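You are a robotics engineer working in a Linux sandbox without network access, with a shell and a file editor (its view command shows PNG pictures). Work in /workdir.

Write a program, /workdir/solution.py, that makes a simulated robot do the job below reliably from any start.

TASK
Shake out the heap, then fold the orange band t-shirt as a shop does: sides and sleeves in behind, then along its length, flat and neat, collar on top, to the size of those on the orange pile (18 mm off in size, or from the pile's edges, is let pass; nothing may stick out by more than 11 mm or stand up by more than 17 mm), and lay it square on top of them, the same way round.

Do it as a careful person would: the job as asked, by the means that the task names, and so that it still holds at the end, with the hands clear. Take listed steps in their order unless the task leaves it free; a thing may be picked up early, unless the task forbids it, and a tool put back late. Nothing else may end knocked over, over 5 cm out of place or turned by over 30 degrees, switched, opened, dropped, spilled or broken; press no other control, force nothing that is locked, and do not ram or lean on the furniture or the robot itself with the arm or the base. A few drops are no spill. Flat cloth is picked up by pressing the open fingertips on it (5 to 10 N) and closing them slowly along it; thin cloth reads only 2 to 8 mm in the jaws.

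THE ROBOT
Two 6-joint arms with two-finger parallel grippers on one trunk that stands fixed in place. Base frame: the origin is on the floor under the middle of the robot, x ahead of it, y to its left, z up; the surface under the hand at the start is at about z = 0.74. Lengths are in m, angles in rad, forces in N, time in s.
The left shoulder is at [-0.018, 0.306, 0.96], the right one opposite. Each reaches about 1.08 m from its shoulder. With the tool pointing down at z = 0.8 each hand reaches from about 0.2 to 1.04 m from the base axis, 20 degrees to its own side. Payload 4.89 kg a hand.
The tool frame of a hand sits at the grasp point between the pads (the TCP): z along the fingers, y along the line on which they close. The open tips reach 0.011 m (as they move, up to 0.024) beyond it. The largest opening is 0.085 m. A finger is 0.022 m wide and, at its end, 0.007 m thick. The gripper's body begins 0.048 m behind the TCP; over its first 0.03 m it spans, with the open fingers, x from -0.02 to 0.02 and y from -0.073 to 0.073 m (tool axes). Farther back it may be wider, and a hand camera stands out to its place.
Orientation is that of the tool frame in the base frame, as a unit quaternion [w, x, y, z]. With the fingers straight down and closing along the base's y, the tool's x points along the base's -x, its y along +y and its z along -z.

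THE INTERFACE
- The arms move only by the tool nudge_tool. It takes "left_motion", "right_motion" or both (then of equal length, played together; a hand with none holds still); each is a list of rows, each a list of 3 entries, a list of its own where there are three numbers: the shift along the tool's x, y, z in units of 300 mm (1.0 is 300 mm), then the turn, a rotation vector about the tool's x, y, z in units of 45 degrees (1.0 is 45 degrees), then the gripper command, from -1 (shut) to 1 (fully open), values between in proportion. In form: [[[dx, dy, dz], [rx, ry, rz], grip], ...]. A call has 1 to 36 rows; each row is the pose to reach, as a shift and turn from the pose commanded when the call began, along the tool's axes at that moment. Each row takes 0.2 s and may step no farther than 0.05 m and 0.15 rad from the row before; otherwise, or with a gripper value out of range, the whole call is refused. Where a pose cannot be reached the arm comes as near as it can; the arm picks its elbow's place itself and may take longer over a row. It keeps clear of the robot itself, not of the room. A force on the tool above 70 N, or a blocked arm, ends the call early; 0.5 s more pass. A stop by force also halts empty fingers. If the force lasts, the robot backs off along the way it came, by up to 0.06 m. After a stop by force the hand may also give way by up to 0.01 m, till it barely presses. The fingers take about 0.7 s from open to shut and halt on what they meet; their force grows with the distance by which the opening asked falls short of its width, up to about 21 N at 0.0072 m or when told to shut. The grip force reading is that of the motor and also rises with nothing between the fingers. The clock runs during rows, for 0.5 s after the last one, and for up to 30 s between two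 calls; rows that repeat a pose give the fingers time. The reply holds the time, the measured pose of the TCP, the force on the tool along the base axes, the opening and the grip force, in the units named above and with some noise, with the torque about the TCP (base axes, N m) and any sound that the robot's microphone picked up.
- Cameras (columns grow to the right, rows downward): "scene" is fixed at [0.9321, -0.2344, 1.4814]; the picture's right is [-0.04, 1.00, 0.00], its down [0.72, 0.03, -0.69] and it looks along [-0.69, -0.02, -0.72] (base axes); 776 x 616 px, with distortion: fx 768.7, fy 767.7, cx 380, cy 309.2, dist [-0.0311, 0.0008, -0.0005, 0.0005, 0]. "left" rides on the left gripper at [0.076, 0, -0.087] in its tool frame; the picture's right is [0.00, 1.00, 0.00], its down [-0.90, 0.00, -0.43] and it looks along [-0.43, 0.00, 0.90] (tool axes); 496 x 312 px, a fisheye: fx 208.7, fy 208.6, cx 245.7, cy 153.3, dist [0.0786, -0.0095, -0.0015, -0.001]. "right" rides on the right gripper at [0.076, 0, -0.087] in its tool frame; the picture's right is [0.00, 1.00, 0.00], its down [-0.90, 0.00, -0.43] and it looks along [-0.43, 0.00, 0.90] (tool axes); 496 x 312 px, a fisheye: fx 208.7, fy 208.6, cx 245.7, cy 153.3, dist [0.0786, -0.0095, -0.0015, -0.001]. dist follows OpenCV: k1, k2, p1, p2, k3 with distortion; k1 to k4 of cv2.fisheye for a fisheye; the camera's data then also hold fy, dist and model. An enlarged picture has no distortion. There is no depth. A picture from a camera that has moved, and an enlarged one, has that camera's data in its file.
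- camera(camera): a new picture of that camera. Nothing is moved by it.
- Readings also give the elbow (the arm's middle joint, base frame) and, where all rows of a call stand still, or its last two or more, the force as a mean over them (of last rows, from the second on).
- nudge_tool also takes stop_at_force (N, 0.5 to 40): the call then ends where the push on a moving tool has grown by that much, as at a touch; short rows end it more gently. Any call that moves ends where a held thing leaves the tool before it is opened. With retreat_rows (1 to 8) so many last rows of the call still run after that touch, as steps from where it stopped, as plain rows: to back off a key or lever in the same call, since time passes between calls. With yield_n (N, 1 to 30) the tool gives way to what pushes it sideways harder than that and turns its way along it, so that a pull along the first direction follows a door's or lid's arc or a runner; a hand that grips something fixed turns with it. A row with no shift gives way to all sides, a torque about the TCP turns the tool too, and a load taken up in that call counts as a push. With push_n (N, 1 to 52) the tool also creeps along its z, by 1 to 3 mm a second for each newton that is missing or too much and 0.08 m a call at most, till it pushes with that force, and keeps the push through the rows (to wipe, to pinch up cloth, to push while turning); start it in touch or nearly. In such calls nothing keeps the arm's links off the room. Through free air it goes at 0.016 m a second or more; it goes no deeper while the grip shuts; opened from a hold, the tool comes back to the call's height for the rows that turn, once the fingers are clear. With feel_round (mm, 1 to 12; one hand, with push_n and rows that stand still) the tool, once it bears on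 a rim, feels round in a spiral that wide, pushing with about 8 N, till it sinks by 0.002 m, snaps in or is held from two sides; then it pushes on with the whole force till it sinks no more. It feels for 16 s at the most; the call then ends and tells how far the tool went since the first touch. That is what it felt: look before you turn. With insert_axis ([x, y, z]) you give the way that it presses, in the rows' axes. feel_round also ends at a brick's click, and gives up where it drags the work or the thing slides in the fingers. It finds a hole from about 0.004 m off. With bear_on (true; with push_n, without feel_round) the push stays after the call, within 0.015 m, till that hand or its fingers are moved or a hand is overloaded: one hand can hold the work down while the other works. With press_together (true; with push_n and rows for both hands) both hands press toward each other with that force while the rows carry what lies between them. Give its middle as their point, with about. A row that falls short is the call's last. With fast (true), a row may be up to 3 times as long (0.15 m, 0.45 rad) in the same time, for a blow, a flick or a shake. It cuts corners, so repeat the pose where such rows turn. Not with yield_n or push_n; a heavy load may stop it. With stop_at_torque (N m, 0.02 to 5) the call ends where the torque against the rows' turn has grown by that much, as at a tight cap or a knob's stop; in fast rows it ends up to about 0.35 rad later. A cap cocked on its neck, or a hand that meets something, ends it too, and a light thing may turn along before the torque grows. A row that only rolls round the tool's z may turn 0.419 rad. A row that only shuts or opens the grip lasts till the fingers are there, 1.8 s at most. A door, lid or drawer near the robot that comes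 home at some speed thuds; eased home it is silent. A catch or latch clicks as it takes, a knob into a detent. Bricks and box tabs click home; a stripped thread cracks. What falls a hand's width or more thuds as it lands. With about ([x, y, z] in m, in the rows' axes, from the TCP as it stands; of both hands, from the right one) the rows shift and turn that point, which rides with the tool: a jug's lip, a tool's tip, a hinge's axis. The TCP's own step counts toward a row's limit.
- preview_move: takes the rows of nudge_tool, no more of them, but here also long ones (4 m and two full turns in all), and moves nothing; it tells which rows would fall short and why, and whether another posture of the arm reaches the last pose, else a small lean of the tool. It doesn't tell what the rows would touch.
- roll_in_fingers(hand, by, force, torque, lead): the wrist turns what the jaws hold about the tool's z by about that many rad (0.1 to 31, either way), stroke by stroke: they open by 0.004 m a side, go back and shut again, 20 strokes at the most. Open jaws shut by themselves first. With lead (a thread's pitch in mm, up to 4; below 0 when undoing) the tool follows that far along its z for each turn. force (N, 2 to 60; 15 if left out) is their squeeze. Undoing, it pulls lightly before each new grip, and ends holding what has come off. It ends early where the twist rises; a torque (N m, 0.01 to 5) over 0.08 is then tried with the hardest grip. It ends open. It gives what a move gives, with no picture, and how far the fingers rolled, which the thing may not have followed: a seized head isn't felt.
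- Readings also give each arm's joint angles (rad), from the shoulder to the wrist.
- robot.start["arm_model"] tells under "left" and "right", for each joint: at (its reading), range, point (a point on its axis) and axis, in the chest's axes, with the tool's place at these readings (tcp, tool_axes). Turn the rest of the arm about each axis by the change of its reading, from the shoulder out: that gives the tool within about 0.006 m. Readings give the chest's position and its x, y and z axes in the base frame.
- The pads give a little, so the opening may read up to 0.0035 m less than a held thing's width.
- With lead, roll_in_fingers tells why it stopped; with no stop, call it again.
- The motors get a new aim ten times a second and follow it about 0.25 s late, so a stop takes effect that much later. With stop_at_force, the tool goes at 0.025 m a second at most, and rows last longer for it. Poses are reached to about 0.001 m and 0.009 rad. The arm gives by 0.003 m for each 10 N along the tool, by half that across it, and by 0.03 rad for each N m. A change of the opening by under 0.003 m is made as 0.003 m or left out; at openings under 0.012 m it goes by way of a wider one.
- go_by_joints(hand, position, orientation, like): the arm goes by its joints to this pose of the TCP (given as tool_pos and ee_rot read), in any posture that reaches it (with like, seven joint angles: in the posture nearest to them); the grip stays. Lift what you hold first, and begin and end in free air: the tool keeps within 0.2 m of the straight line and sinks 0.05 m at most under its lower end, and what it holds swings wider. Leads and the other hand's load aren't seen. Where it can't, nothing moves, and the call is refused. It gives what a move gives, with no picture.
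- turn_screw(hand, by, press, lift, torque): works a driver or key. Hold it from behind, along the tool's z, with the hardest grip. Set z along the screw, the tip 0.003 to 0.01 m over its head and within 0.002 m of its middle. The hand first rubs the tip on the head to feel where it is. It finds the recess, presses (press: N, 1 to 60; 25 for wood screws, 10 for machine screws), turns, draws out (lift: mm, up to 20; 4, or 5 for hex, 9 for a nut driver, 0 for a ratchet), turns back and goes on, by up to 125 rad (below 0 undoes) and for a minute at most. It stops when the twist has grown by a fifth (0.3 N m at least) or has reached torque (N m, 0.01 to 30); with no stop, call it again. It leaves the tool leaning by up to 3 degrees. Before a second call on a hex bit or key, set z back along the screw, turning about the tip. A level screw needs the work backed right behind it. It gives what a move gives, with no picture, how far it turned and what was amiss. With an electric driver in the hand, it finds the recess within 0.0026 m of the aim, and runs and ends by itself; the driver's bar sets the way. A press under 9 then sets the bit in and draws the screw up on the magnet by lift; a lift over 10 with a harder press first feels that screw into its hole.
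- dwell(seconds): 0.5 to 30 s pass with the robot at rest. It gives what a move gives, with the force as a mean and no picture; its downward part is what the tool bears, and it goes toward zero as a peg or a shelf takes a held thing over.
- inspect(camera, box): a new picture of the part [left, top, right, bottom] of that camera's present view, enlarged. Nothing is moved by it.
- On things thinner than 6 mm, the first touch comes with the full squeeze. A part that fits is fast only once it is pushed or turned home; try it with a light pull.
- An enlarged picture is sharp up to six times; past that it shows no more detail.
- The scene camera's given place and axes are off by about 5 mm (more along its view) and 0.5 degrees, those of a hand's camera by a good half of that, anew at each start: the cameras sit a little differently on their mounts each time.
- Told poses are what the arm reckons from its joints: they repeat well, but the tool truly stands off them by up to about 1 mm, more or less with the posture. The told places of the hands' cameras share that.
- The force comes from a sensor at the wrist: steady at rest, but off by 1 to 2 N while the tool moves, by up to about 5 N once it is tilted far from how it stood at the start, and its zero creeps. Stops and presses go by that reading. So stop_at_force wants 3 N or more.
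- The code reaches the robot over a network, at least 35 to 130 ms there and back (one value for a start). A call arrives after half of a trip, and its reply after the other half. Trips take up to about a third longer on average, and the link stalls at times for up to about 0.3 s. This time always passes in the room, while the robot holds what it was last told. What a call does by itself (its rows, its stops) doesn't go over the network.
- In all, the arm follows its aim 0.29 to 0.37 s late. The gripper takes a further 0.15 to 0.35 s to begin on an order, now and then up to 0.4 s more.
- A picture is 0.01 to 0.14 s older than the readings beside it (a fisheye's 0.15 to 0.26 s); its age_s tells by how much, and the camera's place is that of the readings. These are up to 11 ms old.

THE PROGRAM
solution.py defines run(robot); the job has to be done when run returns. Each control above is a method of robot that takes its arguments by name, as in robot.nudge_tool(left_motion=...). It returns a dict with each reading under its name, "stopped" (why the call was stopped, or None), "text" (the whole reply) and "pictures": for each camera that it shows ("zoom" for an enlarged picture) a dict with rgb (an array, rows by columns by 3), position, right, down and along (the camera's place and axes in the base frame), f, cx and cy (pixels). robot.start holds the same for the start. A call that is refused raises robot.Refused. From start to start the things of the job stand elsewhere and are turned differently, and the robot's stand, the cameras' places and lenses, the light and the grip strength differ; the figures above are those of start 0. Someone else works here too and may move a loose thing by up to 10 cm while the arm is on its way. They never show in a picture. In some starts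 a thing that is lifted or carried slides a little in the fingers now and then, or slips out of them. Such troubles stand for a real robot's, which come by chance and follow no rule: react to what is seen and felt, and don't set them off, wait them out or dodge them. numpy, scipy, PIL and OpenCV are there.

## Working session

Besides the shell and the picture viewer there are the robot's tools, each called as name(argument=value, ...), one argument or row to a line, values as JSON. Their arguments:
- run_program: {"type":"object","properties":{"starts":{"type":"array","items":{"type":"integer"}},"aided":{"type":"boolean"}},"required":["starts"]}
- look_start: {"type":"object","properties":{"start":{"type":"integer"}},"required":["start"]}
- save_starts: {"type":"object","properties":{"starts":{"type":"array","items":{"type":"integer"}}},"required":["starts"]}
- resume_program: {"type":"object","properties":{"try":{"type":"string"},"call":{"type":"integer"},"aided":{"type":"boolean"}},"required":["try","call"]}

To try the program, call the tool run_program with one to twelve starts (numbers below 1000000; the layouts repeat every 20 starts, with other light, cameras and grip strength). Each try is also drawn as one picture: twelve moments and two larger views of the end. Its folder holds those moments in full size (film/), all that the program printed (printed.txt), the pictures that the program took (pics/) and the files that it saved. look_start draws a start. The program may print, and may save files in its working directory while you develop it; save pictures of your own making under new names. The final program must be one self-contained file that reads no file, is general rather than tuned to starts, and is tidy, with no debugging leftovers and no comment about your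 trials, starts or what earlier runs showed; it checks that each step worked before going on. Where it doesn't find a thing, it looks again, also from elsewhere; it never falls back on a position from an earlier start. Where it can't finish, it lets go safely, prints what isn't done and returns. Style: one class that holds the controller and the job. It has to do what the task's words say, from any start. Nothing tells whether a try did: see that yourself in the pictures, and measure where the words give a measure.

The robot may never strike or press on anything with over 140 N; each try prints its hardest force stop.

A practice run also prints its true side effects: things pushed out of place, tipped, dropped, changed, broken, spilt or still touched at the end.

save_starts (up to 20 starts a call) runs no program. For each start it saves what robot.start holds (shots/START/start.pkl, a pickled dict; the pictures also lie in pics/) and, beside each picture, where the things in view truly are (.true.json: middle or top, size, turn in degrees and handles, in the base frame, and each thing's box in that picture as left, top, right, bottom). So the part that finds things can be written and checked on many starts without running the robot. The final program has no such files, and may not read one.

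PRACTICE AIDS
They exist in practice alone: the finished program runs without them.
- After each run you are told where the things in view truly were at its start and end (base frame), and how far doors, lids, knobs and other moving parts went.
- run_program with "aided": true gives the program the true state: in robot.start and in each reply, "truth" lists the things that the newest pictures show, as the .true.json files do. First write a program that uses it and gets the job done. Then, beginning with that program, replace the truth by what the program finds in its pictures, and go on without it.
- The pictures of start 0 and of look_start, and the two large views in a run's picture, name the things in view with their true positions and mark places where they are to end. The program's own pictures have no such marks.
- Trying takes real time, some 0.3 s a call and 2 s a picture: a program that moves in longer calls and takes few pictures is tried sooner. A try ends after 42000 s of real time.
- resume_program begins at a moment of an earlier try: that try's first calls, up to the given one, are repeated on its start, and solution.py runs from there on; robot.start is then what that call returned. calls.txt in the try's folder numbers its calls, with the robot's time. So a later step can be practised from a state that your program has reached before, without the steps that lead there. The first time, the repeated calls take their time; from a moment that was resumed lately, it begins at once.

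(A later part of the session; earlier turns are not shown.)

View /workdir/dev/all_scene.png

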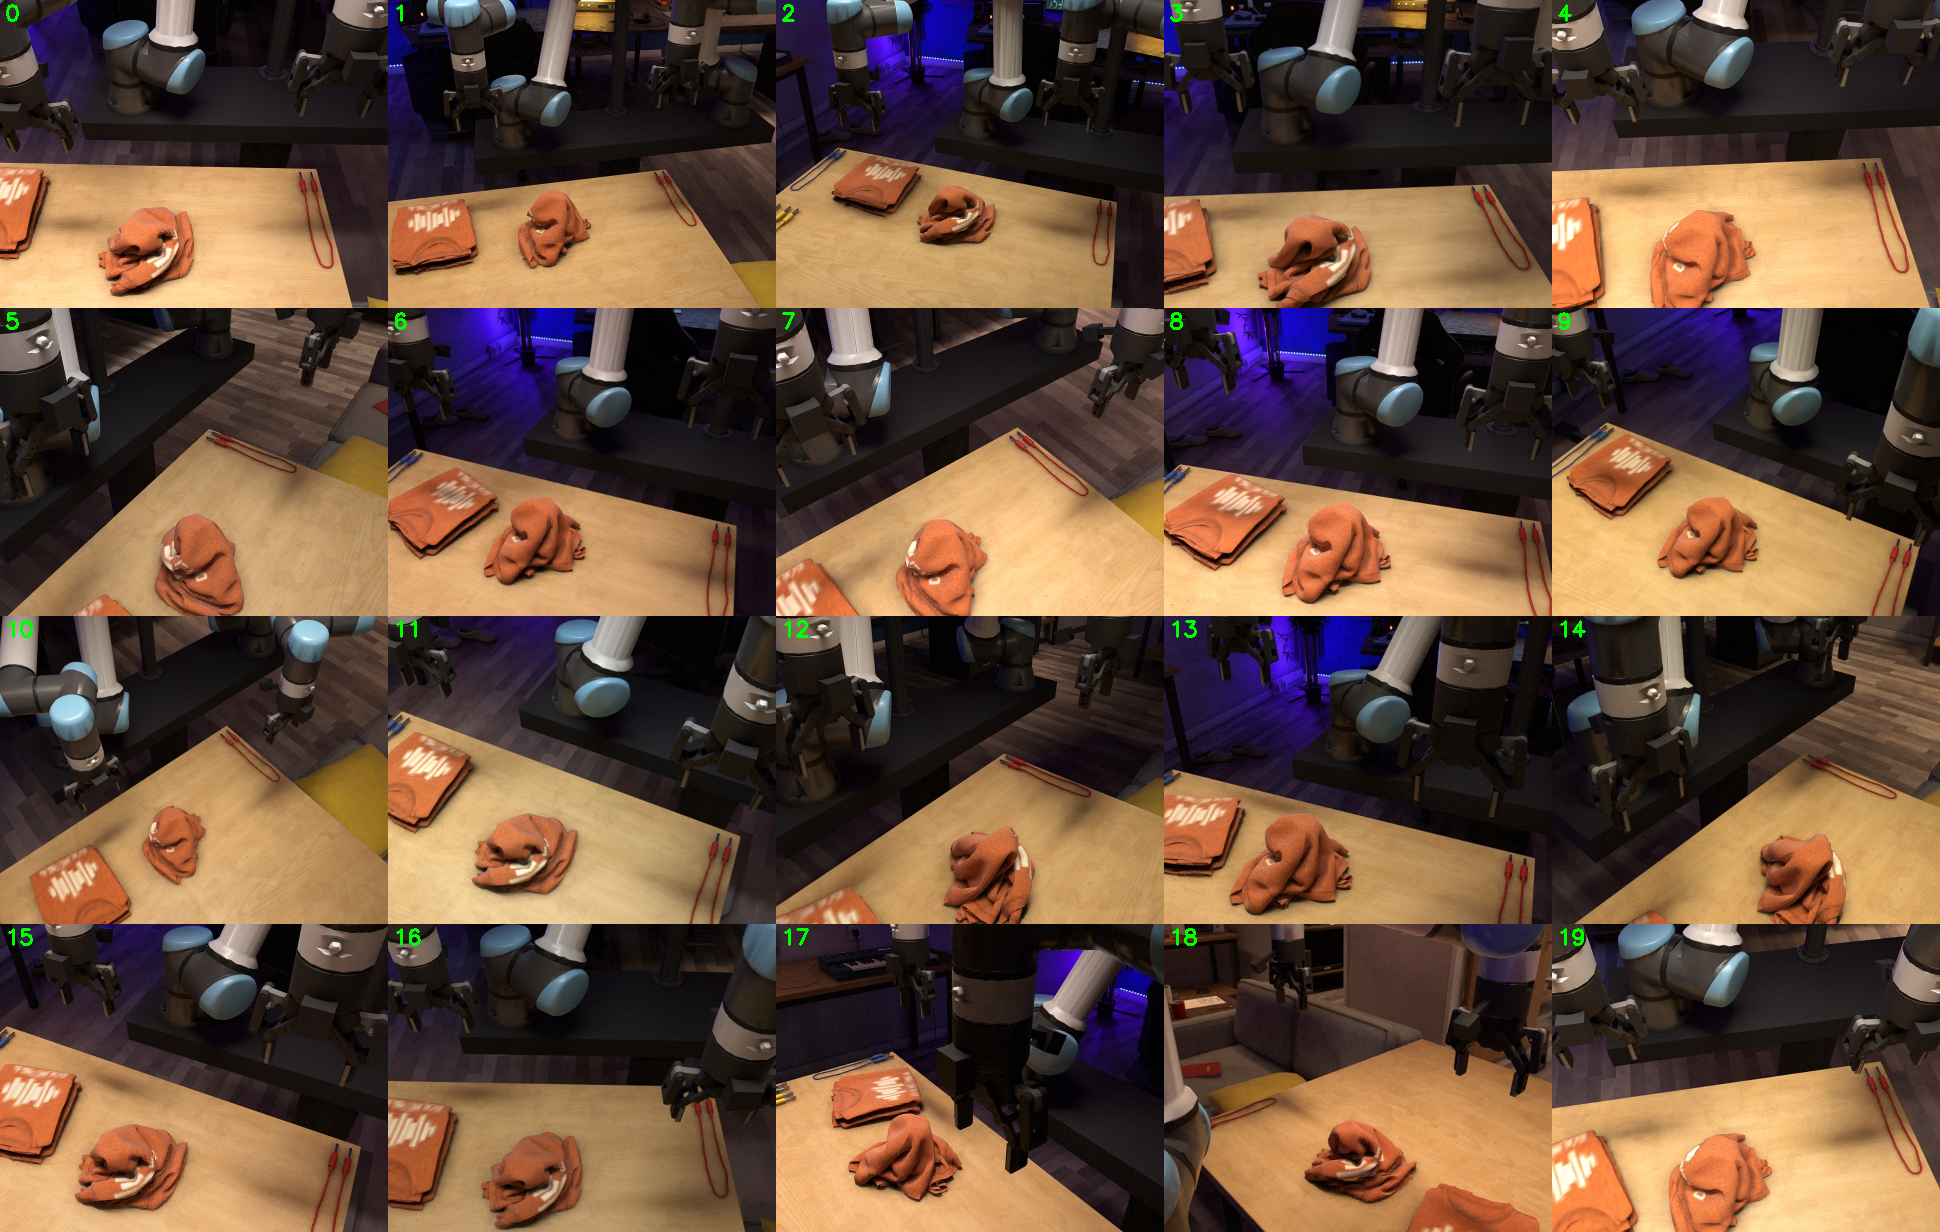

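View /workdir/dev/all_right.png

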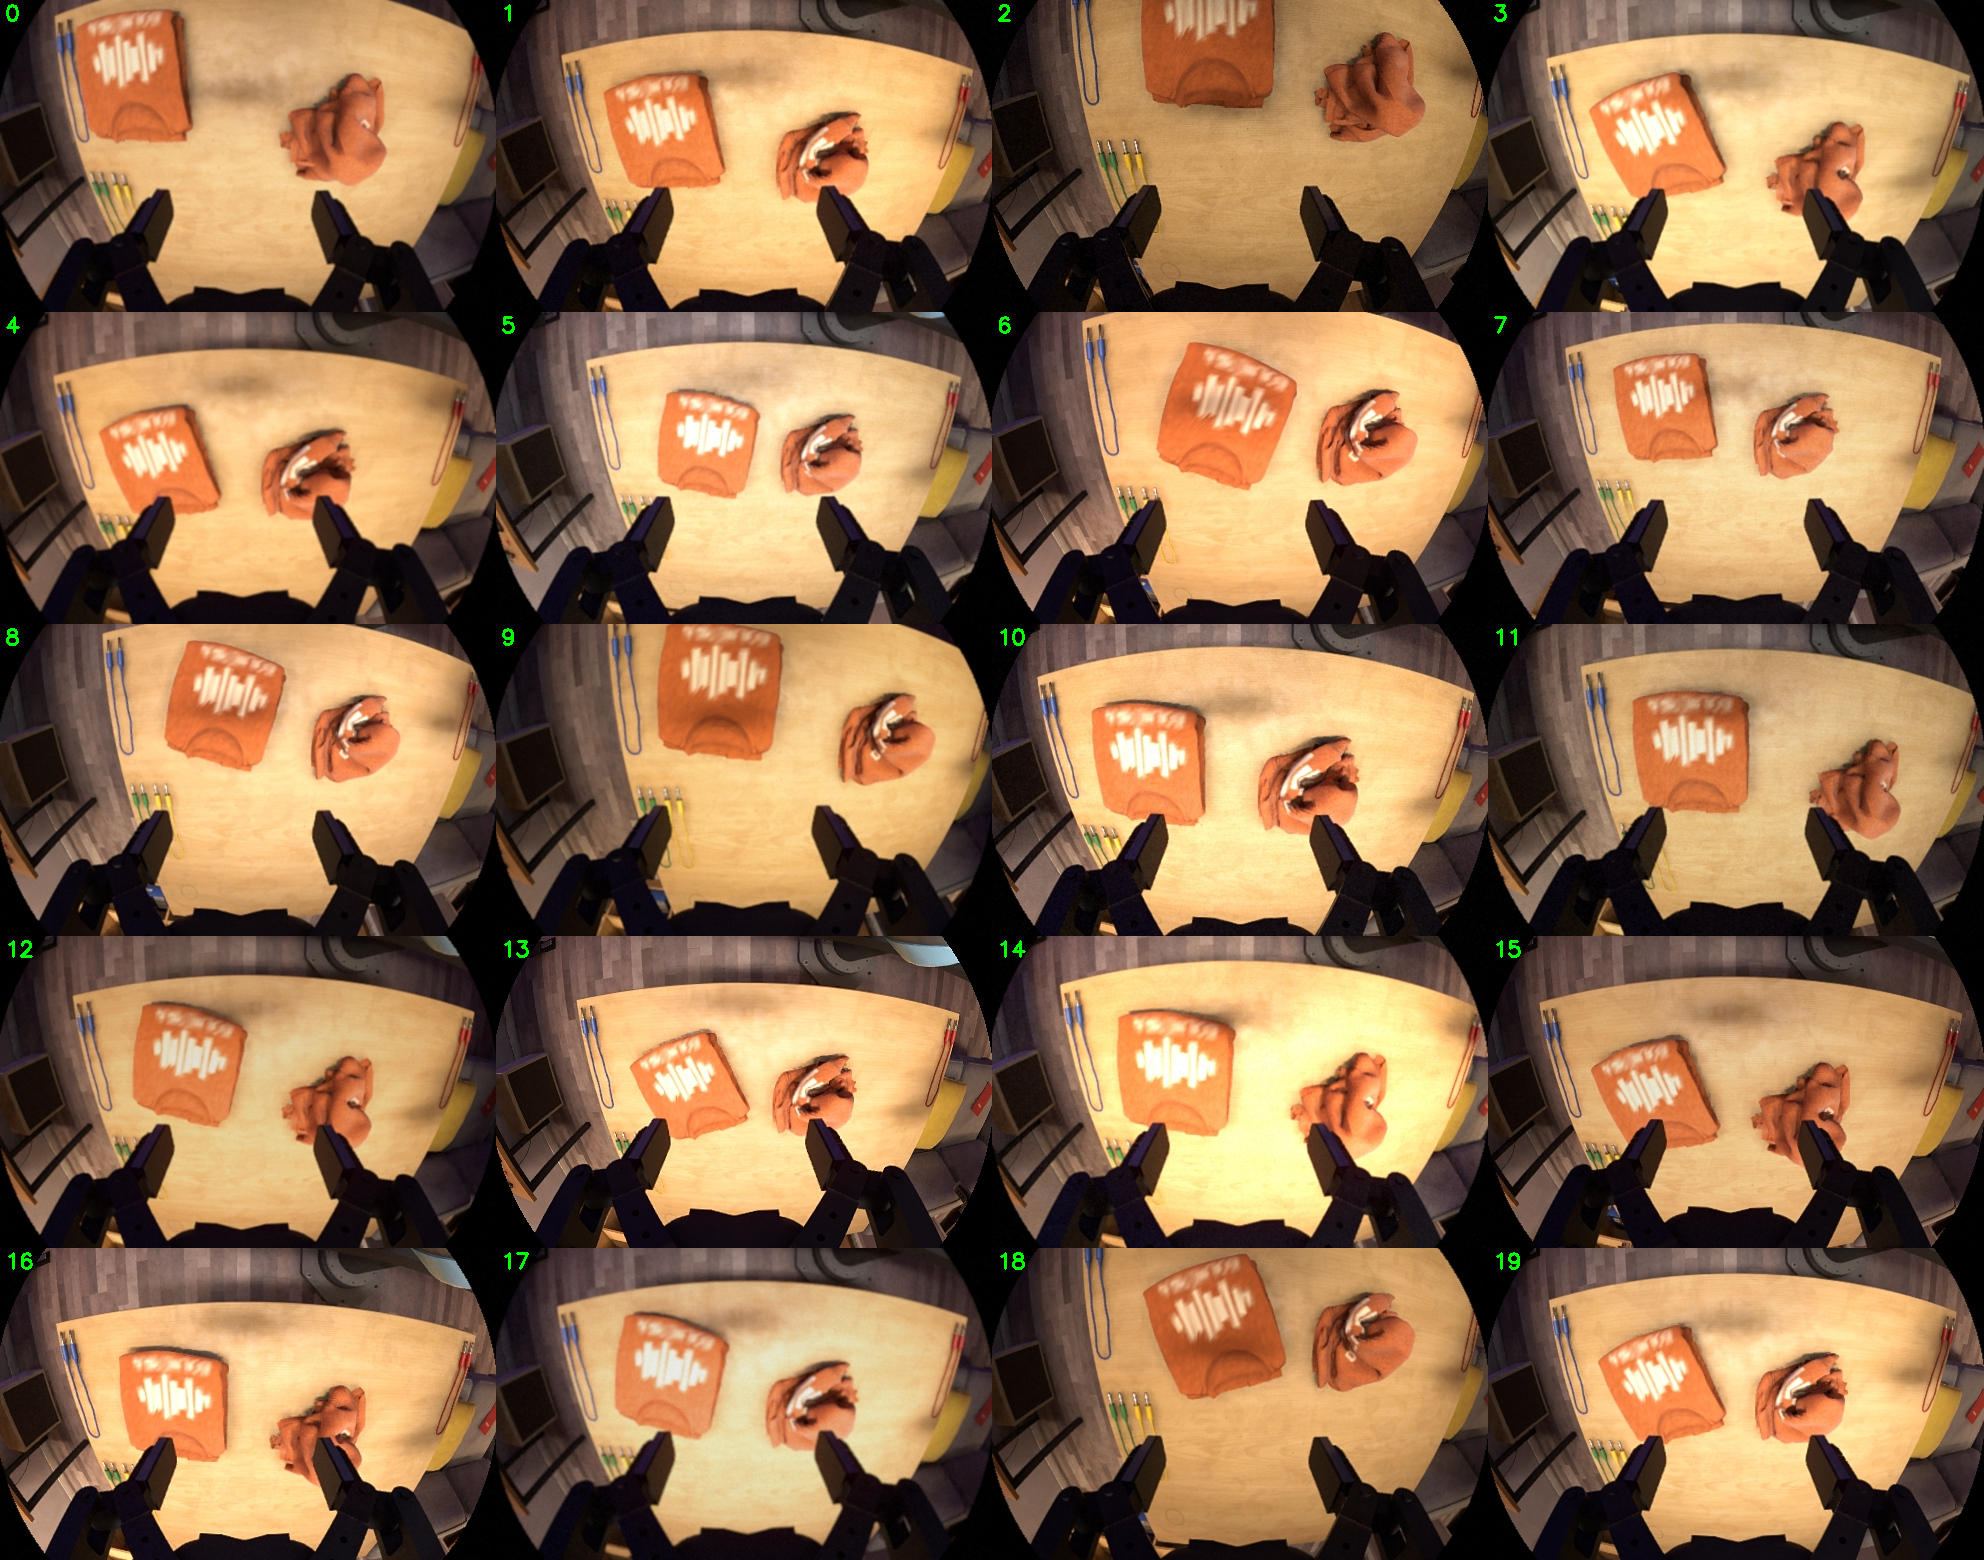

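View /workdir/dev/all_left.png

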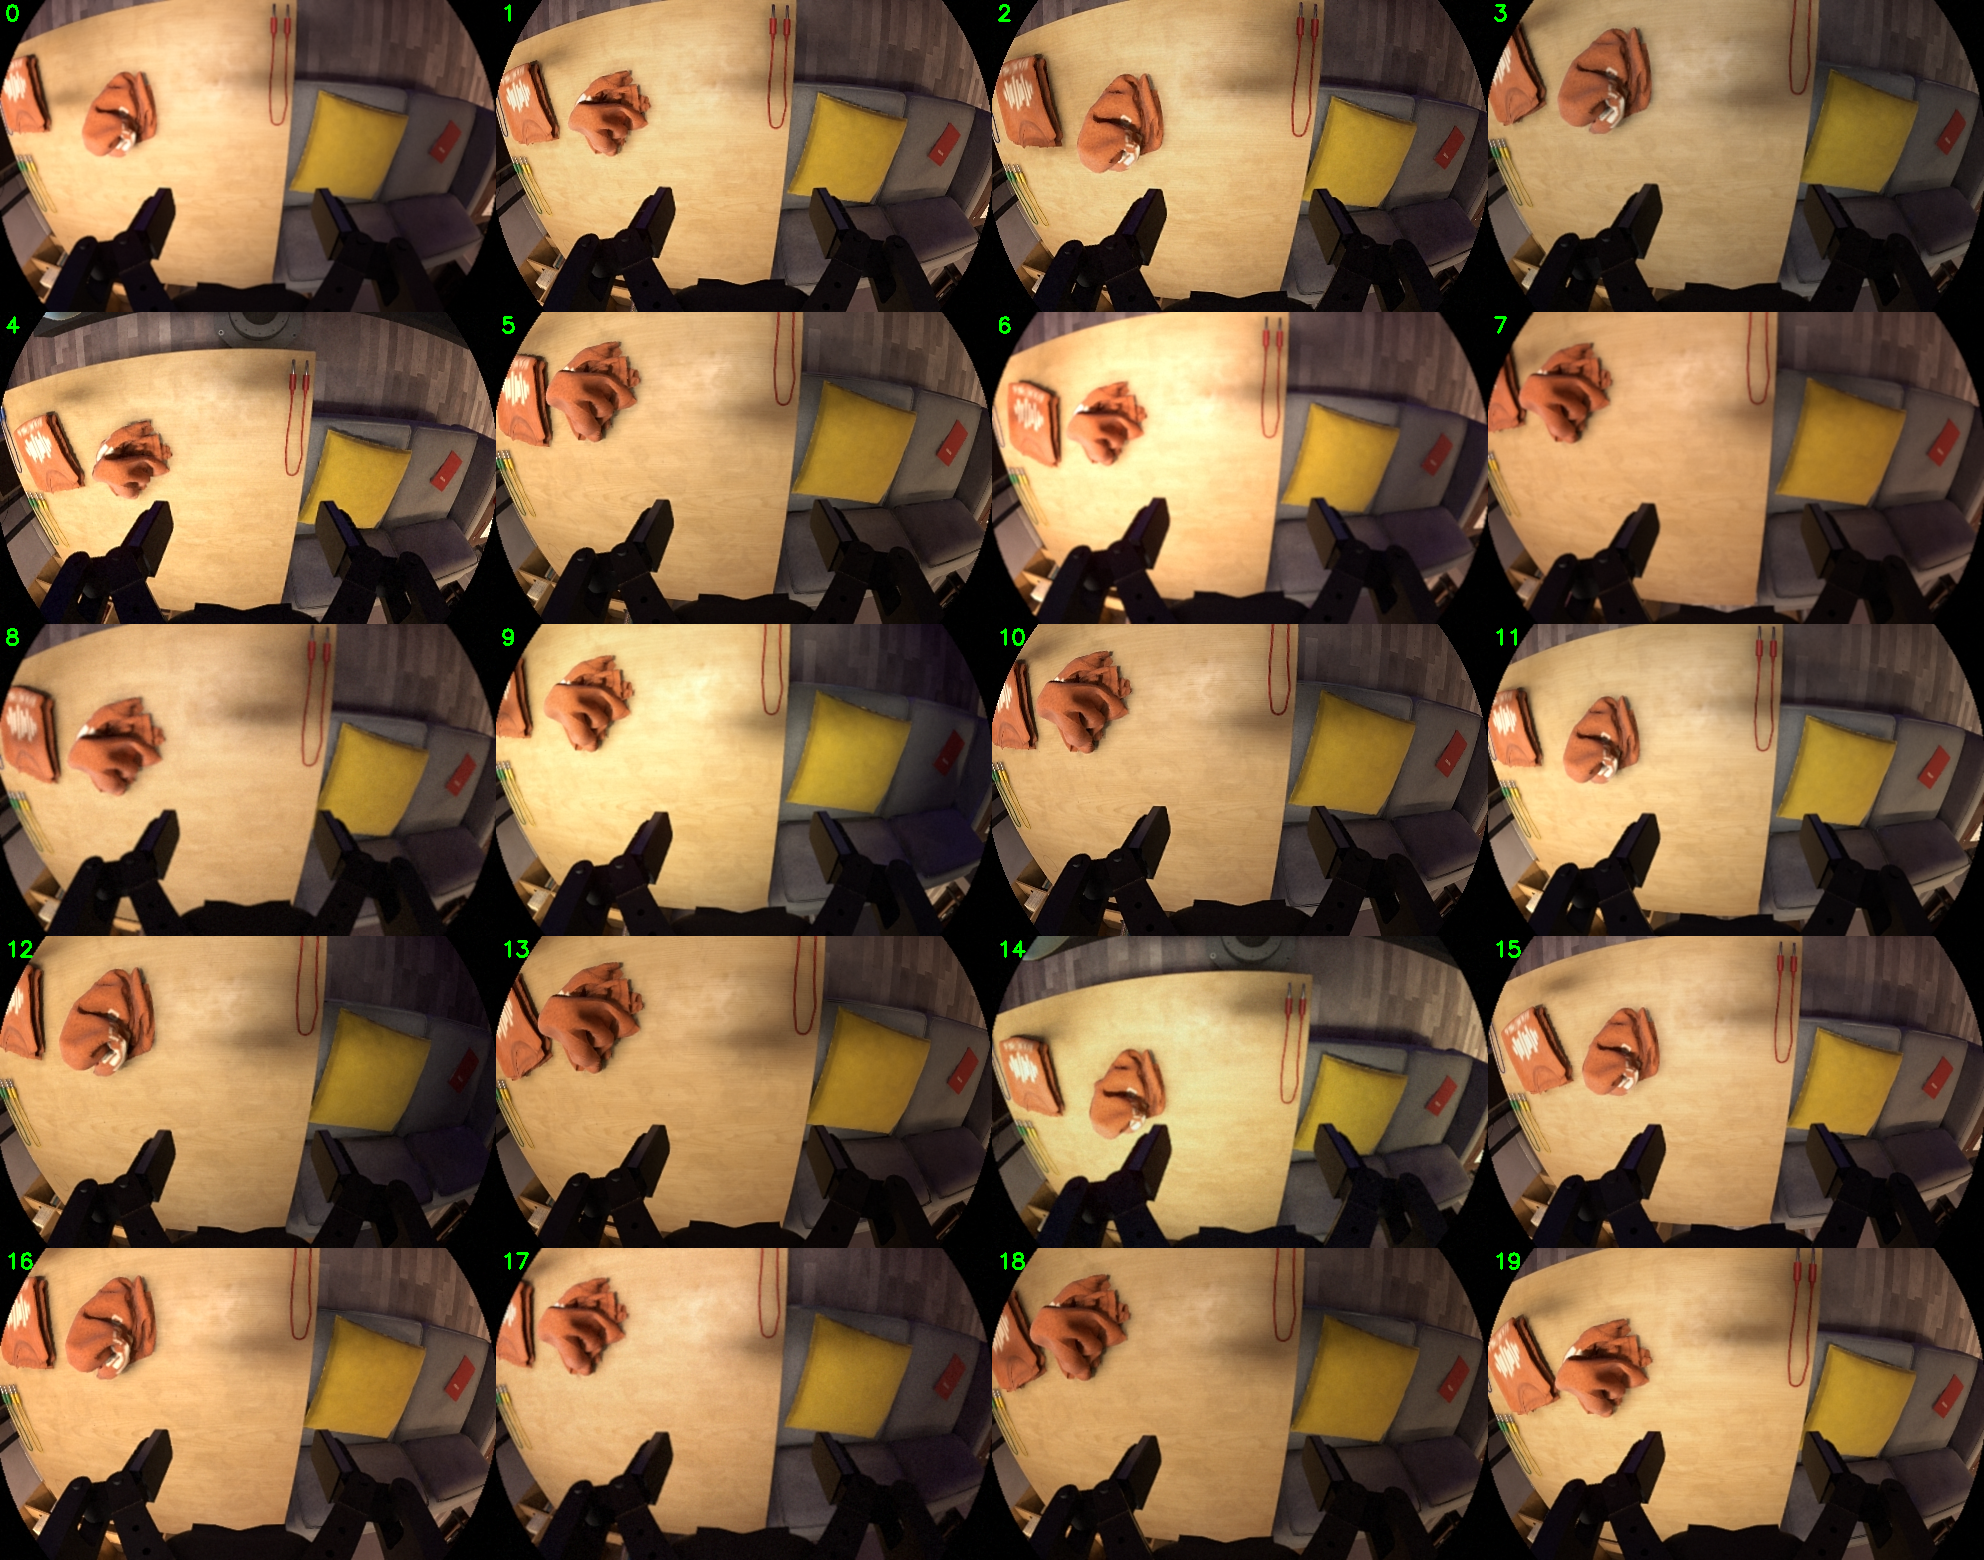

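```bash
cd /workdir; python3 -c "
import json,pickle
for i in range(20):
    T={}
    for c in ('scene','right','left'):
        for t in json.load(open(f'shots/{i}/pics/000_{c}.true.json'))['things']:
            T[(t['name'],tuple(t['centre']))]=t
    s=pickle.load(open(f'shots/{i}/start.pkl','rb'))
    print('==',i,s['left_tool_pos'],s['right_tool_pos'],s['chest position'],s['pictures']['scene']['position'])
    for k,t in T.items():
        if 'shirt' in t['name']:
            print('  ',{a:b for a,b in t.items() if a not in('box','corners','own_corners','tilt')})
    print('   others:',[(t['name'],t['centre'][:2]) for t in T.values() if 'shirt' not in t['name'] and 'plug' not in t['name']])
"
```

```text
== 0 [0.4733, -0.0266, 1.1151] [0.4732, -0.505, 1.0226] [-0.0001, 0.0002, 0.9602] [ 0.9321 -0.2344  1.4814]
   {'name': 'orange band t-shirt', 'centre': [0.519, -0.33, 0.775], 'top_z': 0.868, 'lies_open': 0.17, 'neck': [0.61, -0.382, 0.741]}
   {'name': 'folded orange t-shirt', 'centre': [0.42, -0.708, 0.771], 'size': [0.215, 0.244, 0.021], 'yaw': -90.0, 'foot_top_z': [0.761, 0.781]}
   {'name': 'folded orange t-shirt', 'centre': [0.429, -0.705, 0.75], 'size': [0.215, 0.244, 0.021], 'yaw': -93.0, 'foot_top_z': [0.738, 0.762]}
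   others: [('red patch lead', [0.45, 0.046])]
== 1 [0.4737, -0.0282, 1.102] [0.3866, -0.5124, 1.0423] [-0.0, 0.0001, 0.9601] [ 1.3118 -0.451   1.5212]
   {'name': 'orange band t-shirt', 'centre': [0.502, -0.35, 0.775], 'top_z': 0.867, 'lies_open': 0.17, 'neck': [0.41, -0.297, 0.741]}
   {'name': 'folded orange t-shirt', 'centre': [0.45, -0.665, 0.771], 'size': [0.215, 0.244, 0.021], 'yaw': -83.0, 'foot_top_z': [0.761, 0.781]}
   {'name': 'folded orange t-shirt', 'centre': [0.462, -0.655, 0.75], 'size': [0.215, 0.244, 0.021], 'yaw': -86.0, 'foot_top_z': [0.738, 0.762]}
   others: [('red patch lead', [0.45, 0.046])]
== 2 [0.4671, -0.0837, 1.065] [0.5542, -0.5798, 1.0222] [-0.0002, -0.0, 0.9601] [ 1.3319 -0.0232  1.4637]
   {'name': 'orange band t-shirt', 'centre': [0.519, -0.33, 0.775], 'top_z': 0.868, 'lies_open': 0.17, 'neck': [0.61, -0.382, 0.741]}
   {'name': 'folded orange t-shirt', 'centre': [0.438, -0.624, 0.771], 'size': [0.215, 0.244, 0.021], 'yaw': -90.0, 'foot_top_z': [0.761, 0.781]}
   {'name': 'folded orange t-shirt', 'centre': [0.447, -0.621, 0.75], 'size': [0.215, 0.244, 0.021], 'yaw': -93.0, 'foot_top_z': [0.738, 0.762]}
   others: [('red patch lead', [0.45, 0.046]), ('blue patch lead', [0.451, -0.865]), ('yellow patch lead', [0.791, -0.794])]
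== 3 [0.555, -0.0789, 1.0584] [0.3833, -0.5069, 1.0173] [-0.0, 0.0, 0.9601] [ 1.0608 -0.304   1.2922]
   {'name': 'orange band t-shirt', 'centre': [0.519, -0.33, 0.775], 'top_z': 0.868, 'lies_open': 0.17, 'neck': [0.61, -0.382, 0.741]}
   {'name': 'folded orange t-shirt', 'centre': [0.45, -0.651, 0.771], 'size': [0.215, 0.244, 0.021], 'yaw': -73.0, 'foot_top_z': [0.761, 0.781]}
   {'name': 'folded orange t-shirt', 'centre': [0.46, -0.638, 0.75], 'size': [0.215, 0.244, 0.021], 'yaw': -75.0, 'foot_top_z': [0.738, 0.762]}
   others: [('red patch lead', [0.45, 0.046])]
== 4 [0.3825, -0.0668, 1.1021] [0.3754, -0.4773, 1.0357] [0.0002, -0.0001, 0.96] [ 0.8292 -0.2901  1.5056]
   {'name': 'orange band t-shirt', 'centre': [0.502, -0.35, 0.775], 'top_z': 0.867, 'lies_open': 0.17, 'neck': [0.41, -0.297, 0.741]}
   {'name': 'folded orange t-shirt', 'centre': [0.48, -0.649, 0.771], 'size': [0.215, 0.244, 0.021], 'yaw': -79.0, 'foot_top_z': [0.761, 0.781]}
   {'name': 'folded orange t-shirt', 'centre': [0.491, -0.637, 0.75], 'size': [0.215, 0.244, 0.021], 'yaw': -81.0, 'foot_top_z': [0.738, 0.762]}
   others: [('red patch lead', [0.45, 0.046])]
== 5 [0.5594, -0.0371, 1.0686] [0.3937, -0.5298, 1.1043] [-0.0001, 0.0, 0.96] [ 0.7463 -0.7565  1.4368]
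   {'name': 'orange band t-shirt', 'centre': [0.502, -0.35, 0.775], 'top_z': 0.867, 'lies_open': 0.17, 'neck': [0.41, -0.297, 0.741]}
   {'name': 'folded orange t-shirt', 'centre': [0.482, -0.614, 0.771], 'size': [0.215, 0.244, 0.021], 'yaw': -102.0, 'foot_top_z': [0.761, 0.781]}
   {'name': 'folded orange t-shirt', 'centre': [0.492, -0.617, 0.75], 'size': [0.215, 0.244, 0.021], 'yaw': -104.0, 'foot_top_z': [0.738, 0.762]}
   others: [('red patch lead', [0.45, 0.046])]
== 6 [0.4733, -0.0266, 1.1166] [0.4657, -0.6002, 1.0339] [0.0, 0.0001, 0.9599] [ 1.0028 -0.0638  1.3877]
   {'name': 'orange band t-shirt', 'centre': [0.502, -0.35, 0.775], 'top_z': 0.867, 'lies_open': 0.17, 'neck': [0.41, -0.297, 0.741]}
   {'name': 'folded orange t-shirt', 'centre': [0.476, -0.624, 0.771], 'size': [0.215, 0.244, 0.021], 'yaw': -110.0, 'foot_top_z': [0.761, 0.781]}
   {'name': 'folded orange t-shirt', 'centre': [0.486, -0.622, 0.75], 'size': [0.215, 0.244, 0.021], 'yaw': -112.0, 'foot_top_z': [0.738, 0.762]}
   others: [('red patch lead', [0.45, 0.046]), ('blue patch lead', [0.451, -0.865])]
== 7 [0.5599, -0.0005, 1.0564] [0.4385, -0.4859, 1.1126] [0.0002, -0.0, 0.9601] [ 0.8418 -0.5446  1.4889]
   {'name': 'orange band t-shirt', 'centre': [0.502, -0.35, 0.775], 'top_z': 0.867, 'lies_open': 0.17, 'neck': [0.41, -0.297, 0.741]}
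   {'name': 'folded orange t-shirt', 'centre': [0.44, -0.639, 0.771], 'size': [0.215, 0.244, 0.021], 'yaw': -86.0, 'foot_top_z': [0.761, 0.781]}
   {'name': 'folded orange t-shirt', 'centre': [0.451, -0.631, 0.75], 'size': [0.215, 0.244, 0.021], 'yaw': -88.0, 'foot_top_z': [0.738, 0.762]}
   others: [('red patch lead', [0.45, 0.046])]
== 8 [0.468, -0.0804, 1.0349] [0.4729, -0.5908, 1.0911] [0.0, -0.0002, 0.96] [ 1.0214 -0.1744  1.3309]
   {'name': 'orange band t-shirt', 'centre': [0.502, -0.35, 0.775], 'top_z': 0.867, 'lies_open': 0.17, 'neck': [0.41, -0.297, 0.741]}
   {'name': 'folded orange t-shirt', 'centre': [0.446, -0.633, 0.771], 'size': [0.215, 0.244, 0.021], 'yaw': -106.0, 'foot_top_z': [0.761, 0.781]}
   {'name': 'folded orange t-shirt', 'centre': [0.456, -0.634, 0.75], 'size': [0.215, 0.244, 0.021], 'yaw': -108.0, 'foot_top_z': [0.738, 0.762]}
   others: [('red patch lead', [0.45, 0.046]), ('blue patch lead', [0.451, -0.865])]
== 9 [0.56, -0.0152, 1.0814] [0.4859, -0.6429, 1.0453] [0.0001, -0.0001, 0.96] [ 0.9483 -0.0229  1.4933]
   {'name': 'orange band t-shirt', 'centre': [0.502, -0.35, 0.775], 'top_z': 0.867, 'lies_open': 0.17, 'neck': [0.41, -0.297, 0.741]}
   {'name': 'folded orange t-shirt', 'centre': [0.429, -0.683, 0.771], 'size': [0.215, 0.244, 0.021], 'yaw': -96.0, 'foot_top_z': [0.761, 0.781]}
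   {'name': 'folded orange t-shirt', 'centre': [0.438, -0.685, 0.75], 'size': [0.215, 0.244, 0.021], 'yaw': -98.0, 'foot_top_z': [0.738, 0.762]}
   others: [('red patch lead', [0.45, 0.046]), ('blue patch lead', [0.451, -0.865])]
== 10 [0.5598, -0.0295, 1.056] [0.3955, -0.4809, 1.0099] [0.0, -0.0, 0.9599] [ 0.9261 -0.6356  1.8282]
   {'name': 'orange band t-shirt', 'centre': [0.502, -0.35, 0.775], 'top_z': 0.867, 'lies_open': 0.17, 'neck': [0.41, -0.297, 0.741]}
   {'name': 'folded orange t-shirt', 'centre': [0.463, -0.645, 0.771], 'size': [0.215, 0.244, 0.021], 'yaw': -95.0, 'foot_top_z': [0.761, 0.781]}
   {'name': 'folded orange t-shirt', 'centre': [0.473, -0.646, 0.75], 'size': [0.215, 0.244, 0.021], 'yaw': -98.0, 'foot_top_z': [0.738, 0.762]}
   others: [('red patch lead', [0.45, 0.046])]
== 11 [0.4738, -0.0219, 1.105] [0.3951, -0.5976, 1.0278] [0.0, 0.0, 0.96] [ 0.8593 -0.054   1.5359]
   {'name': 'orange band t-shirt', 'centre': [0.519, -0.33, 0.775], 'top_z': 0.868, 'lies_open': 0.17, 'neck': [0.61, -0.382, 0.741]}
   {'name': 'folded orange t-shirt', 'centre': [0.449, -0.678, 0.771], 'size': [0.215, 0.244, 0.021], 'yaw': -90.0, 'foot_top_z': [0.761, 0.781]}
   {'name': 'folded orange t-shirt', 'centre': [0.458, -0.675, 0.75], 'size': [0.215, 0.244, 0.021], 'yaw': -93.0, 'foot_top_z': [0.738, 0.762]}
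   others: [('red patch lead', [0.45, 0.046]), ('blue patch lead', [0.451, -0.865])]
== 12 [0.5562, -0.067, 1.0416] [0.3753, -0.5204, 1.0524] [0.0001, 0.0, 0.9599] [ 0.8197 -0.7654  1.3345]
   {'name': 'orange band t-shirt', 'centre': [0.519, -0.33, 0.775], 'top_z': 0.868, 'lies_open': 0.17, 'neck': [0.61, -0.382, 0.741]}
   {'name': 'folded orange t-shirt', 'centre': [0.434, -0.639, 0.771], 'size': [0.215, 0.244, 0.021], 'yaw': -104.0, 'foot_top_z': [0.761, 0.781]}
   {'name': 'folded orange t-shirt', 'centre': [0.443, -0.641, 0.75], 'size': [0.215, 0.244, 0.021], 'yaw': -107.0, 'foot_top_z': [0.738, 0.762]}
   others: [('red patch lead', [0.45, 0.046])]
== 13 [0.5573, -0.0639, 1.0259] [0.3626, -0.5168, 1.0795] [0.0001, 0.0, 0.9599] [ 0.9932 -0.0187  1.2981]
   {'name': 'orange band t-shirt', 'centre': [0.502, -0.35, 0.775], 'top_z': 0.867, 'lies_open': 0.17, 'neck': [0.41, -0.297, 0.741]}
   {'name': 'folded orange t-shirt', 'centre': [0.487, -0.629, 0.771], 'size': [0.215, 0.244, 0.021], 'yaw': -68.0, 'foot_top_z': [0.761, 0.781]}
   {'name': 'folded orange t-shirt', 'centre': [0.495, -0.618, 0.75], 'size': [0.215, 0.244, 0.021], 'yaw': -71.0, 'foot_top_z': [0.738, 0.762]}
   others: [('red patch lead', [0.45, 0.046])]
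== 14 [0.3824, -0.0656, 1.081] [0.393, -0.5474, 1.0142] [0.0001, 0.0001, 0.96] [ 0.763  -0.7849  1.363 ]
   {'name': 'orange band t-shirt', 'centre': [0.519, -0.33, 0.775], 'top_z': 0.868, 'lies_open': 0.17, 'neck': [0.61, -0.382, 0.741]}
   {'name': 'folded orange t-shirt', 'centre': [0.459, -0.664, 0.771], 'size': [0.215, 0.244, 0.021], 'yaw': -97.0, 'foot_top_z': [0.761, 0.781]}
   {'name': 'folded orange t-shirt', 'centre': [0.469, -0.667, 0.75], 'size': [0.215, 0.244, 0.021], 'yaw': -99.0, 'foot_top_z': [0.738, 0.762]}
   others: [('red patch lead', [0.45, 0.046]), ('blue patch lead', [0.451, -0.865])]
== 15 [0.47, -0.0641, 1.1156] [0.3708, -0.4781, 1.0156] [-0.0003, 0.0001, 0.96] [ 0.8486 -0.0355  1.4699]
   {'name': 'orange band t-shirt', 'centre': [0.519, -0.33, 0.775], 'top_z': 0.868, 'lies_open': 0.17, 'neck': [0.61, -0.382, 0.741]}
   {'name': 'folded orange t-shirt', 'centre': [0.488, -0.634, 0.771], 'size': [0.215, 0.244, 0.021], 'yaw': -75.0, 'foot_top_z': [0.761, 0.781]}
   {'name': 'folded orange t-shirt', 'centre': [0.498, -0.621, 0.75], 'size': [0.215, 0.244, 0.021], 'yaw': -77.0, 'foot_top_z': [0.738, 0.762]}
   others: [('red patch lead', [0.45, 0.046])]
== 16 [0.5571, -0.062, 1.0645] [0.3481, -0.4931, 1.0203] [0.0, 0.0001, 0.96] [ 0.8696 -0.2397  1.5221]
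   {'name': 'orange band t-shirt', 'centre': [0.519, -0.33, 0.775], 'top_z': 0.868, 'lies_open': 0.17, 'neck': [0.61, -0.382, 0.741]}
   {'name': 'folded orange t-shirt', 'centre': [0.456, -0.632, 0.771], 'size': [0.215, 0.244, 0.021], 'yaw': -95.0, 'foot_top_z': [0.761, 0.781]}
   {'name': 'folded orange t-shirt', 'centre': [0.465, -0.634, 0.75], 'size': [0.215, 0.244, 0.021], 'yaw': -98.0, 'foot_top_z': [0.738, 0.762]}
   others: [('red patch lead', [0.45, 0.046])]
== 17 [0.5605, -0.0058, 1.0705] [0.3805, -0.4915, 1.0452] [0.0001, 0.0, 0.96] [0.792  0.2663 1.3531]
   {'name': 'orange band t-shirt', 'centre': [0.502, -0.35, 0.775], 'top_z': 0.867, 'lies_open': 0.17, 'neck': [0.41, -0.297, 0.741]}
   {'name': 'folded orange t-shirt', 'centre': [0.439, -0.64, 0.771], 'size': [0.215, 0.244, 0.021], 'yaw': -106.0, 'foot_top_z': [0.761, 0.781]}
   {'name': 'folded orange t-shirt', 'centre': [0.449, -0.64, 0.75], 'size': [0.215, 0.244, 0.021], 'yaw': -109.0, 'foot_top_z': [0.738, 0.762]}
   others: [('red patch lead', [0.45, 0.046])]
== 18 [0.5593, -0.0416, 1.0431] [0.5313, -0.588, 1.0514] [-0.0, -0.0001, 0.96] [ 0.0127 -0.8452  1.3097]
   {'name': 'orange band t-shirt', 'centre': [0.502, -0.35, 0.775], 'top_z': 0.867, 'lies_open': 0.17, 'neck': [0.41, -0.297, 0.741]}
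   {'name': 'folded orange t-shirt', 'centre': [0.498, -0.625, 0.771], 'size': [0.215, 0.244, 0.021], 'yaw': -71.0, 'foot_top_z': [0.761, 0.781]}
   {'name': 'folded orange t-shirt', 'centre': [0.507, -0.612, 0.75], 'size': [0.215, 0.244, 0.021], 'yaw': -74.0, 'foot_top_z': [0.738, 0.762]}
   others: [('red patch lead', [0.45, 0.046]), ('blue patch lead', [0.451, -0.865])]
== 19 [0.4673, -0.0797, 1.0409] [0.3965, -0.4877, 1.0542] [0.0, 0.0002, 0.96] [ 0.7867 -0.3447  1.5056]
   {'name': 'orange band t-shirt', 'centre': [0.502, -0.35, 0.775], 'top_z': 0.867, 'lies_open': 0.17, 'neck': [0.41, -0.297, 0.741]}
   {'name': 'folded orange t-shirt', 'centre': [0.48, -0.634, 0.771], 'size': [0.215, 0.244, 0.021], 'yaw': -71.0, 'foot_top_z': [0.761, 0.781]}
   {'name': 'folded orange t-shirt', 'centre': [0.489, -0.621, 0.75], 'size': [0.215, 0.244, 0.021], 'yaw': -74.0, 'foot_top_z': [0.738, 0.762]}
   others: [('red patch lead', [0.45, 0.046])]
```

```bash
cd /workdir; which gcc cc g++ clang tcc rustc go; python3 -c "
import importlib
for m in 'numba torch mujoco sklearn skimage matplotlib jax cffi llvmlite'.split():
    try: importlib.import_module(m); print(m,'yes')
    except Exception as e: print(m,'no')
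"; lscpu | grep -E "Model name|Flags" | cut -c1-600; df -h /workdir
cat > dev/geo.py <<'EOF'
import numpy as np, cv2, json, pickle
def project(pic, P):
    P=np.asarray(P,float); d=P-np.asarray(pic['position'])
    x=d@np.asarray(pic['right']); y=d@np.asarray(pic['down']); z=d@np.asarray(pic['along'])
    k=pic.get('dist'); model=pic.get('model')
    if model=='fisheye':
        r=np.hypot(x,y)+1e-12; t=np.arctan2(r,z); t2=t*t
        s=t*(1+t2*(k[0]+t2*(k[1]+t2*(k[2]+t2*k[3]))))/r
        u,v=x*s,y*s; ok=t<1.3
    else:
        ok=z>0.02; z=np.where(ok,z,1); u,v=x/z,y/z
        if k is not None:
            r2=u*u+v*v; g=1+r2*(k[0]+r2*(k[1]+r2*k[4])); ok=ok&(r2<1.5)
            u,v=u*g+2*k[2]*u*v+k[3]*(r2+2*u*u), v*g+k[2]*(r2+2*v*v)+2*k[3]*u*v
    U=np.stack([pic['cx']+pic['f']*u,pic['cy']+pic.get('fy',pic['f'])*v],-1)
    return np.where(ok[...,None],U,-1e4)
def ortho(pic,z=0.742,x0=0.15,x1=1.25,y0=-1.0,y1=0.2,res=0.002):
    X,Y=np.meshgrid(np.arange(x0,x1,res),np.arange(y0,y1,res),indexing='ij')
    U=project(pic,np.stack([X,Y,np.full_like(X,z)],-1)).astype(np.float32)
    return cv2.remap(pic['rgb'],U[...,0],U[...,1],cv2.INTER_LINEAR)
def grid(im,x0=0.15,y0=-1.0,res=0.002,step=0.1):
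    im=im.copy(); h,w=im.shape[:2]
    for x in np.arange(np.ceil(x0/step)*step,x0+h*res,step):
        r=int(round((x-x0)/res)); cv2.line(im,(0,r),(8,r),(0,255,0),1); cv2.putText(im,f'{x:.1f}',(10,r+4),0,0.35,(0,255,0))
        for y in np.arange(np.ceil(y0/step)*step,y0+w*res,step):
            c=int(round((y-y0)/res)); cv2.drawMarker(im,(c,r),(0,160,255),cv2.MARKER_CROSS,4,1)
    for y in np.arange(np.ceil(y0/step)*step,y0+w*res,step):
        c=int(round((y-y0)/res)); cv2.putText(im,f'{y:.1f}',(c-12,12),0,0.35,(0,255,0))
    return im
def load(path):
    p=json.load(open(path[:-4]+'.json')); p['rgb']=cv2.imread(path)[:,:,::-1].copy(); return p
def save(path,rgb): cv2.imwrite(path,np.ascontiguousarray(rgb[:,:,::-1]))
EOF
cd dev; python3 -c "
from geo import *
ims=[]
for i,c in ((7,'right'),(6,'left'),(10,'scene'),(18,'scene')):
    s=pickle.load(open(f'../shots/{i}/start.pkl','rb')); ims.append(grid(ortho(s['pictures'][c])))
save('o.png',np.vstack([np.hstack(ims[:2]),np.hstack(ims[2:])]))
"
```

```text
numba no
torch no
mujoco yes
sklearn no
skimage no
matplotlib no
jax no
cffi no
llvmlite no
Filesystem      Size  Used Avail Use% Mounted on
/dev/vda        252G  1.4G   80G   2% /which: no gcc in (/usr/local/sbin:/usr/local/bin:/usr/sbin:/usr/bin:/sbin:/bin)
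which: no cc in (/usr/local/sbin:/usr/local/bin:/usr/sbin:/usr/bin:/sbin:/bin)
which: no g++ in (/usr/local/sbin:/usr/local/bin:/usr/sbin:/usr/bin:/sbin:/bin)
which: no clang in (/usr/local/sbin:/usr/local/bin:/usr/sbin:/usr/bin:/sbin:/bin)
which: no tcc in (/usr/local/sbin:/usr/local/bin:/usr/sbin:/usr/bin:/sbin:/bin)
which: no rustc in (/usr/local/sbin:/usr/local/bin:/usr/sbin:/usr/bin:/sbin:/bin)
which: no go in (/usr/local/sbin:/usr/local/bin:/usr/sbin:/usr/bin:/sbin:/bin)
bash: lscpu: command not found
```

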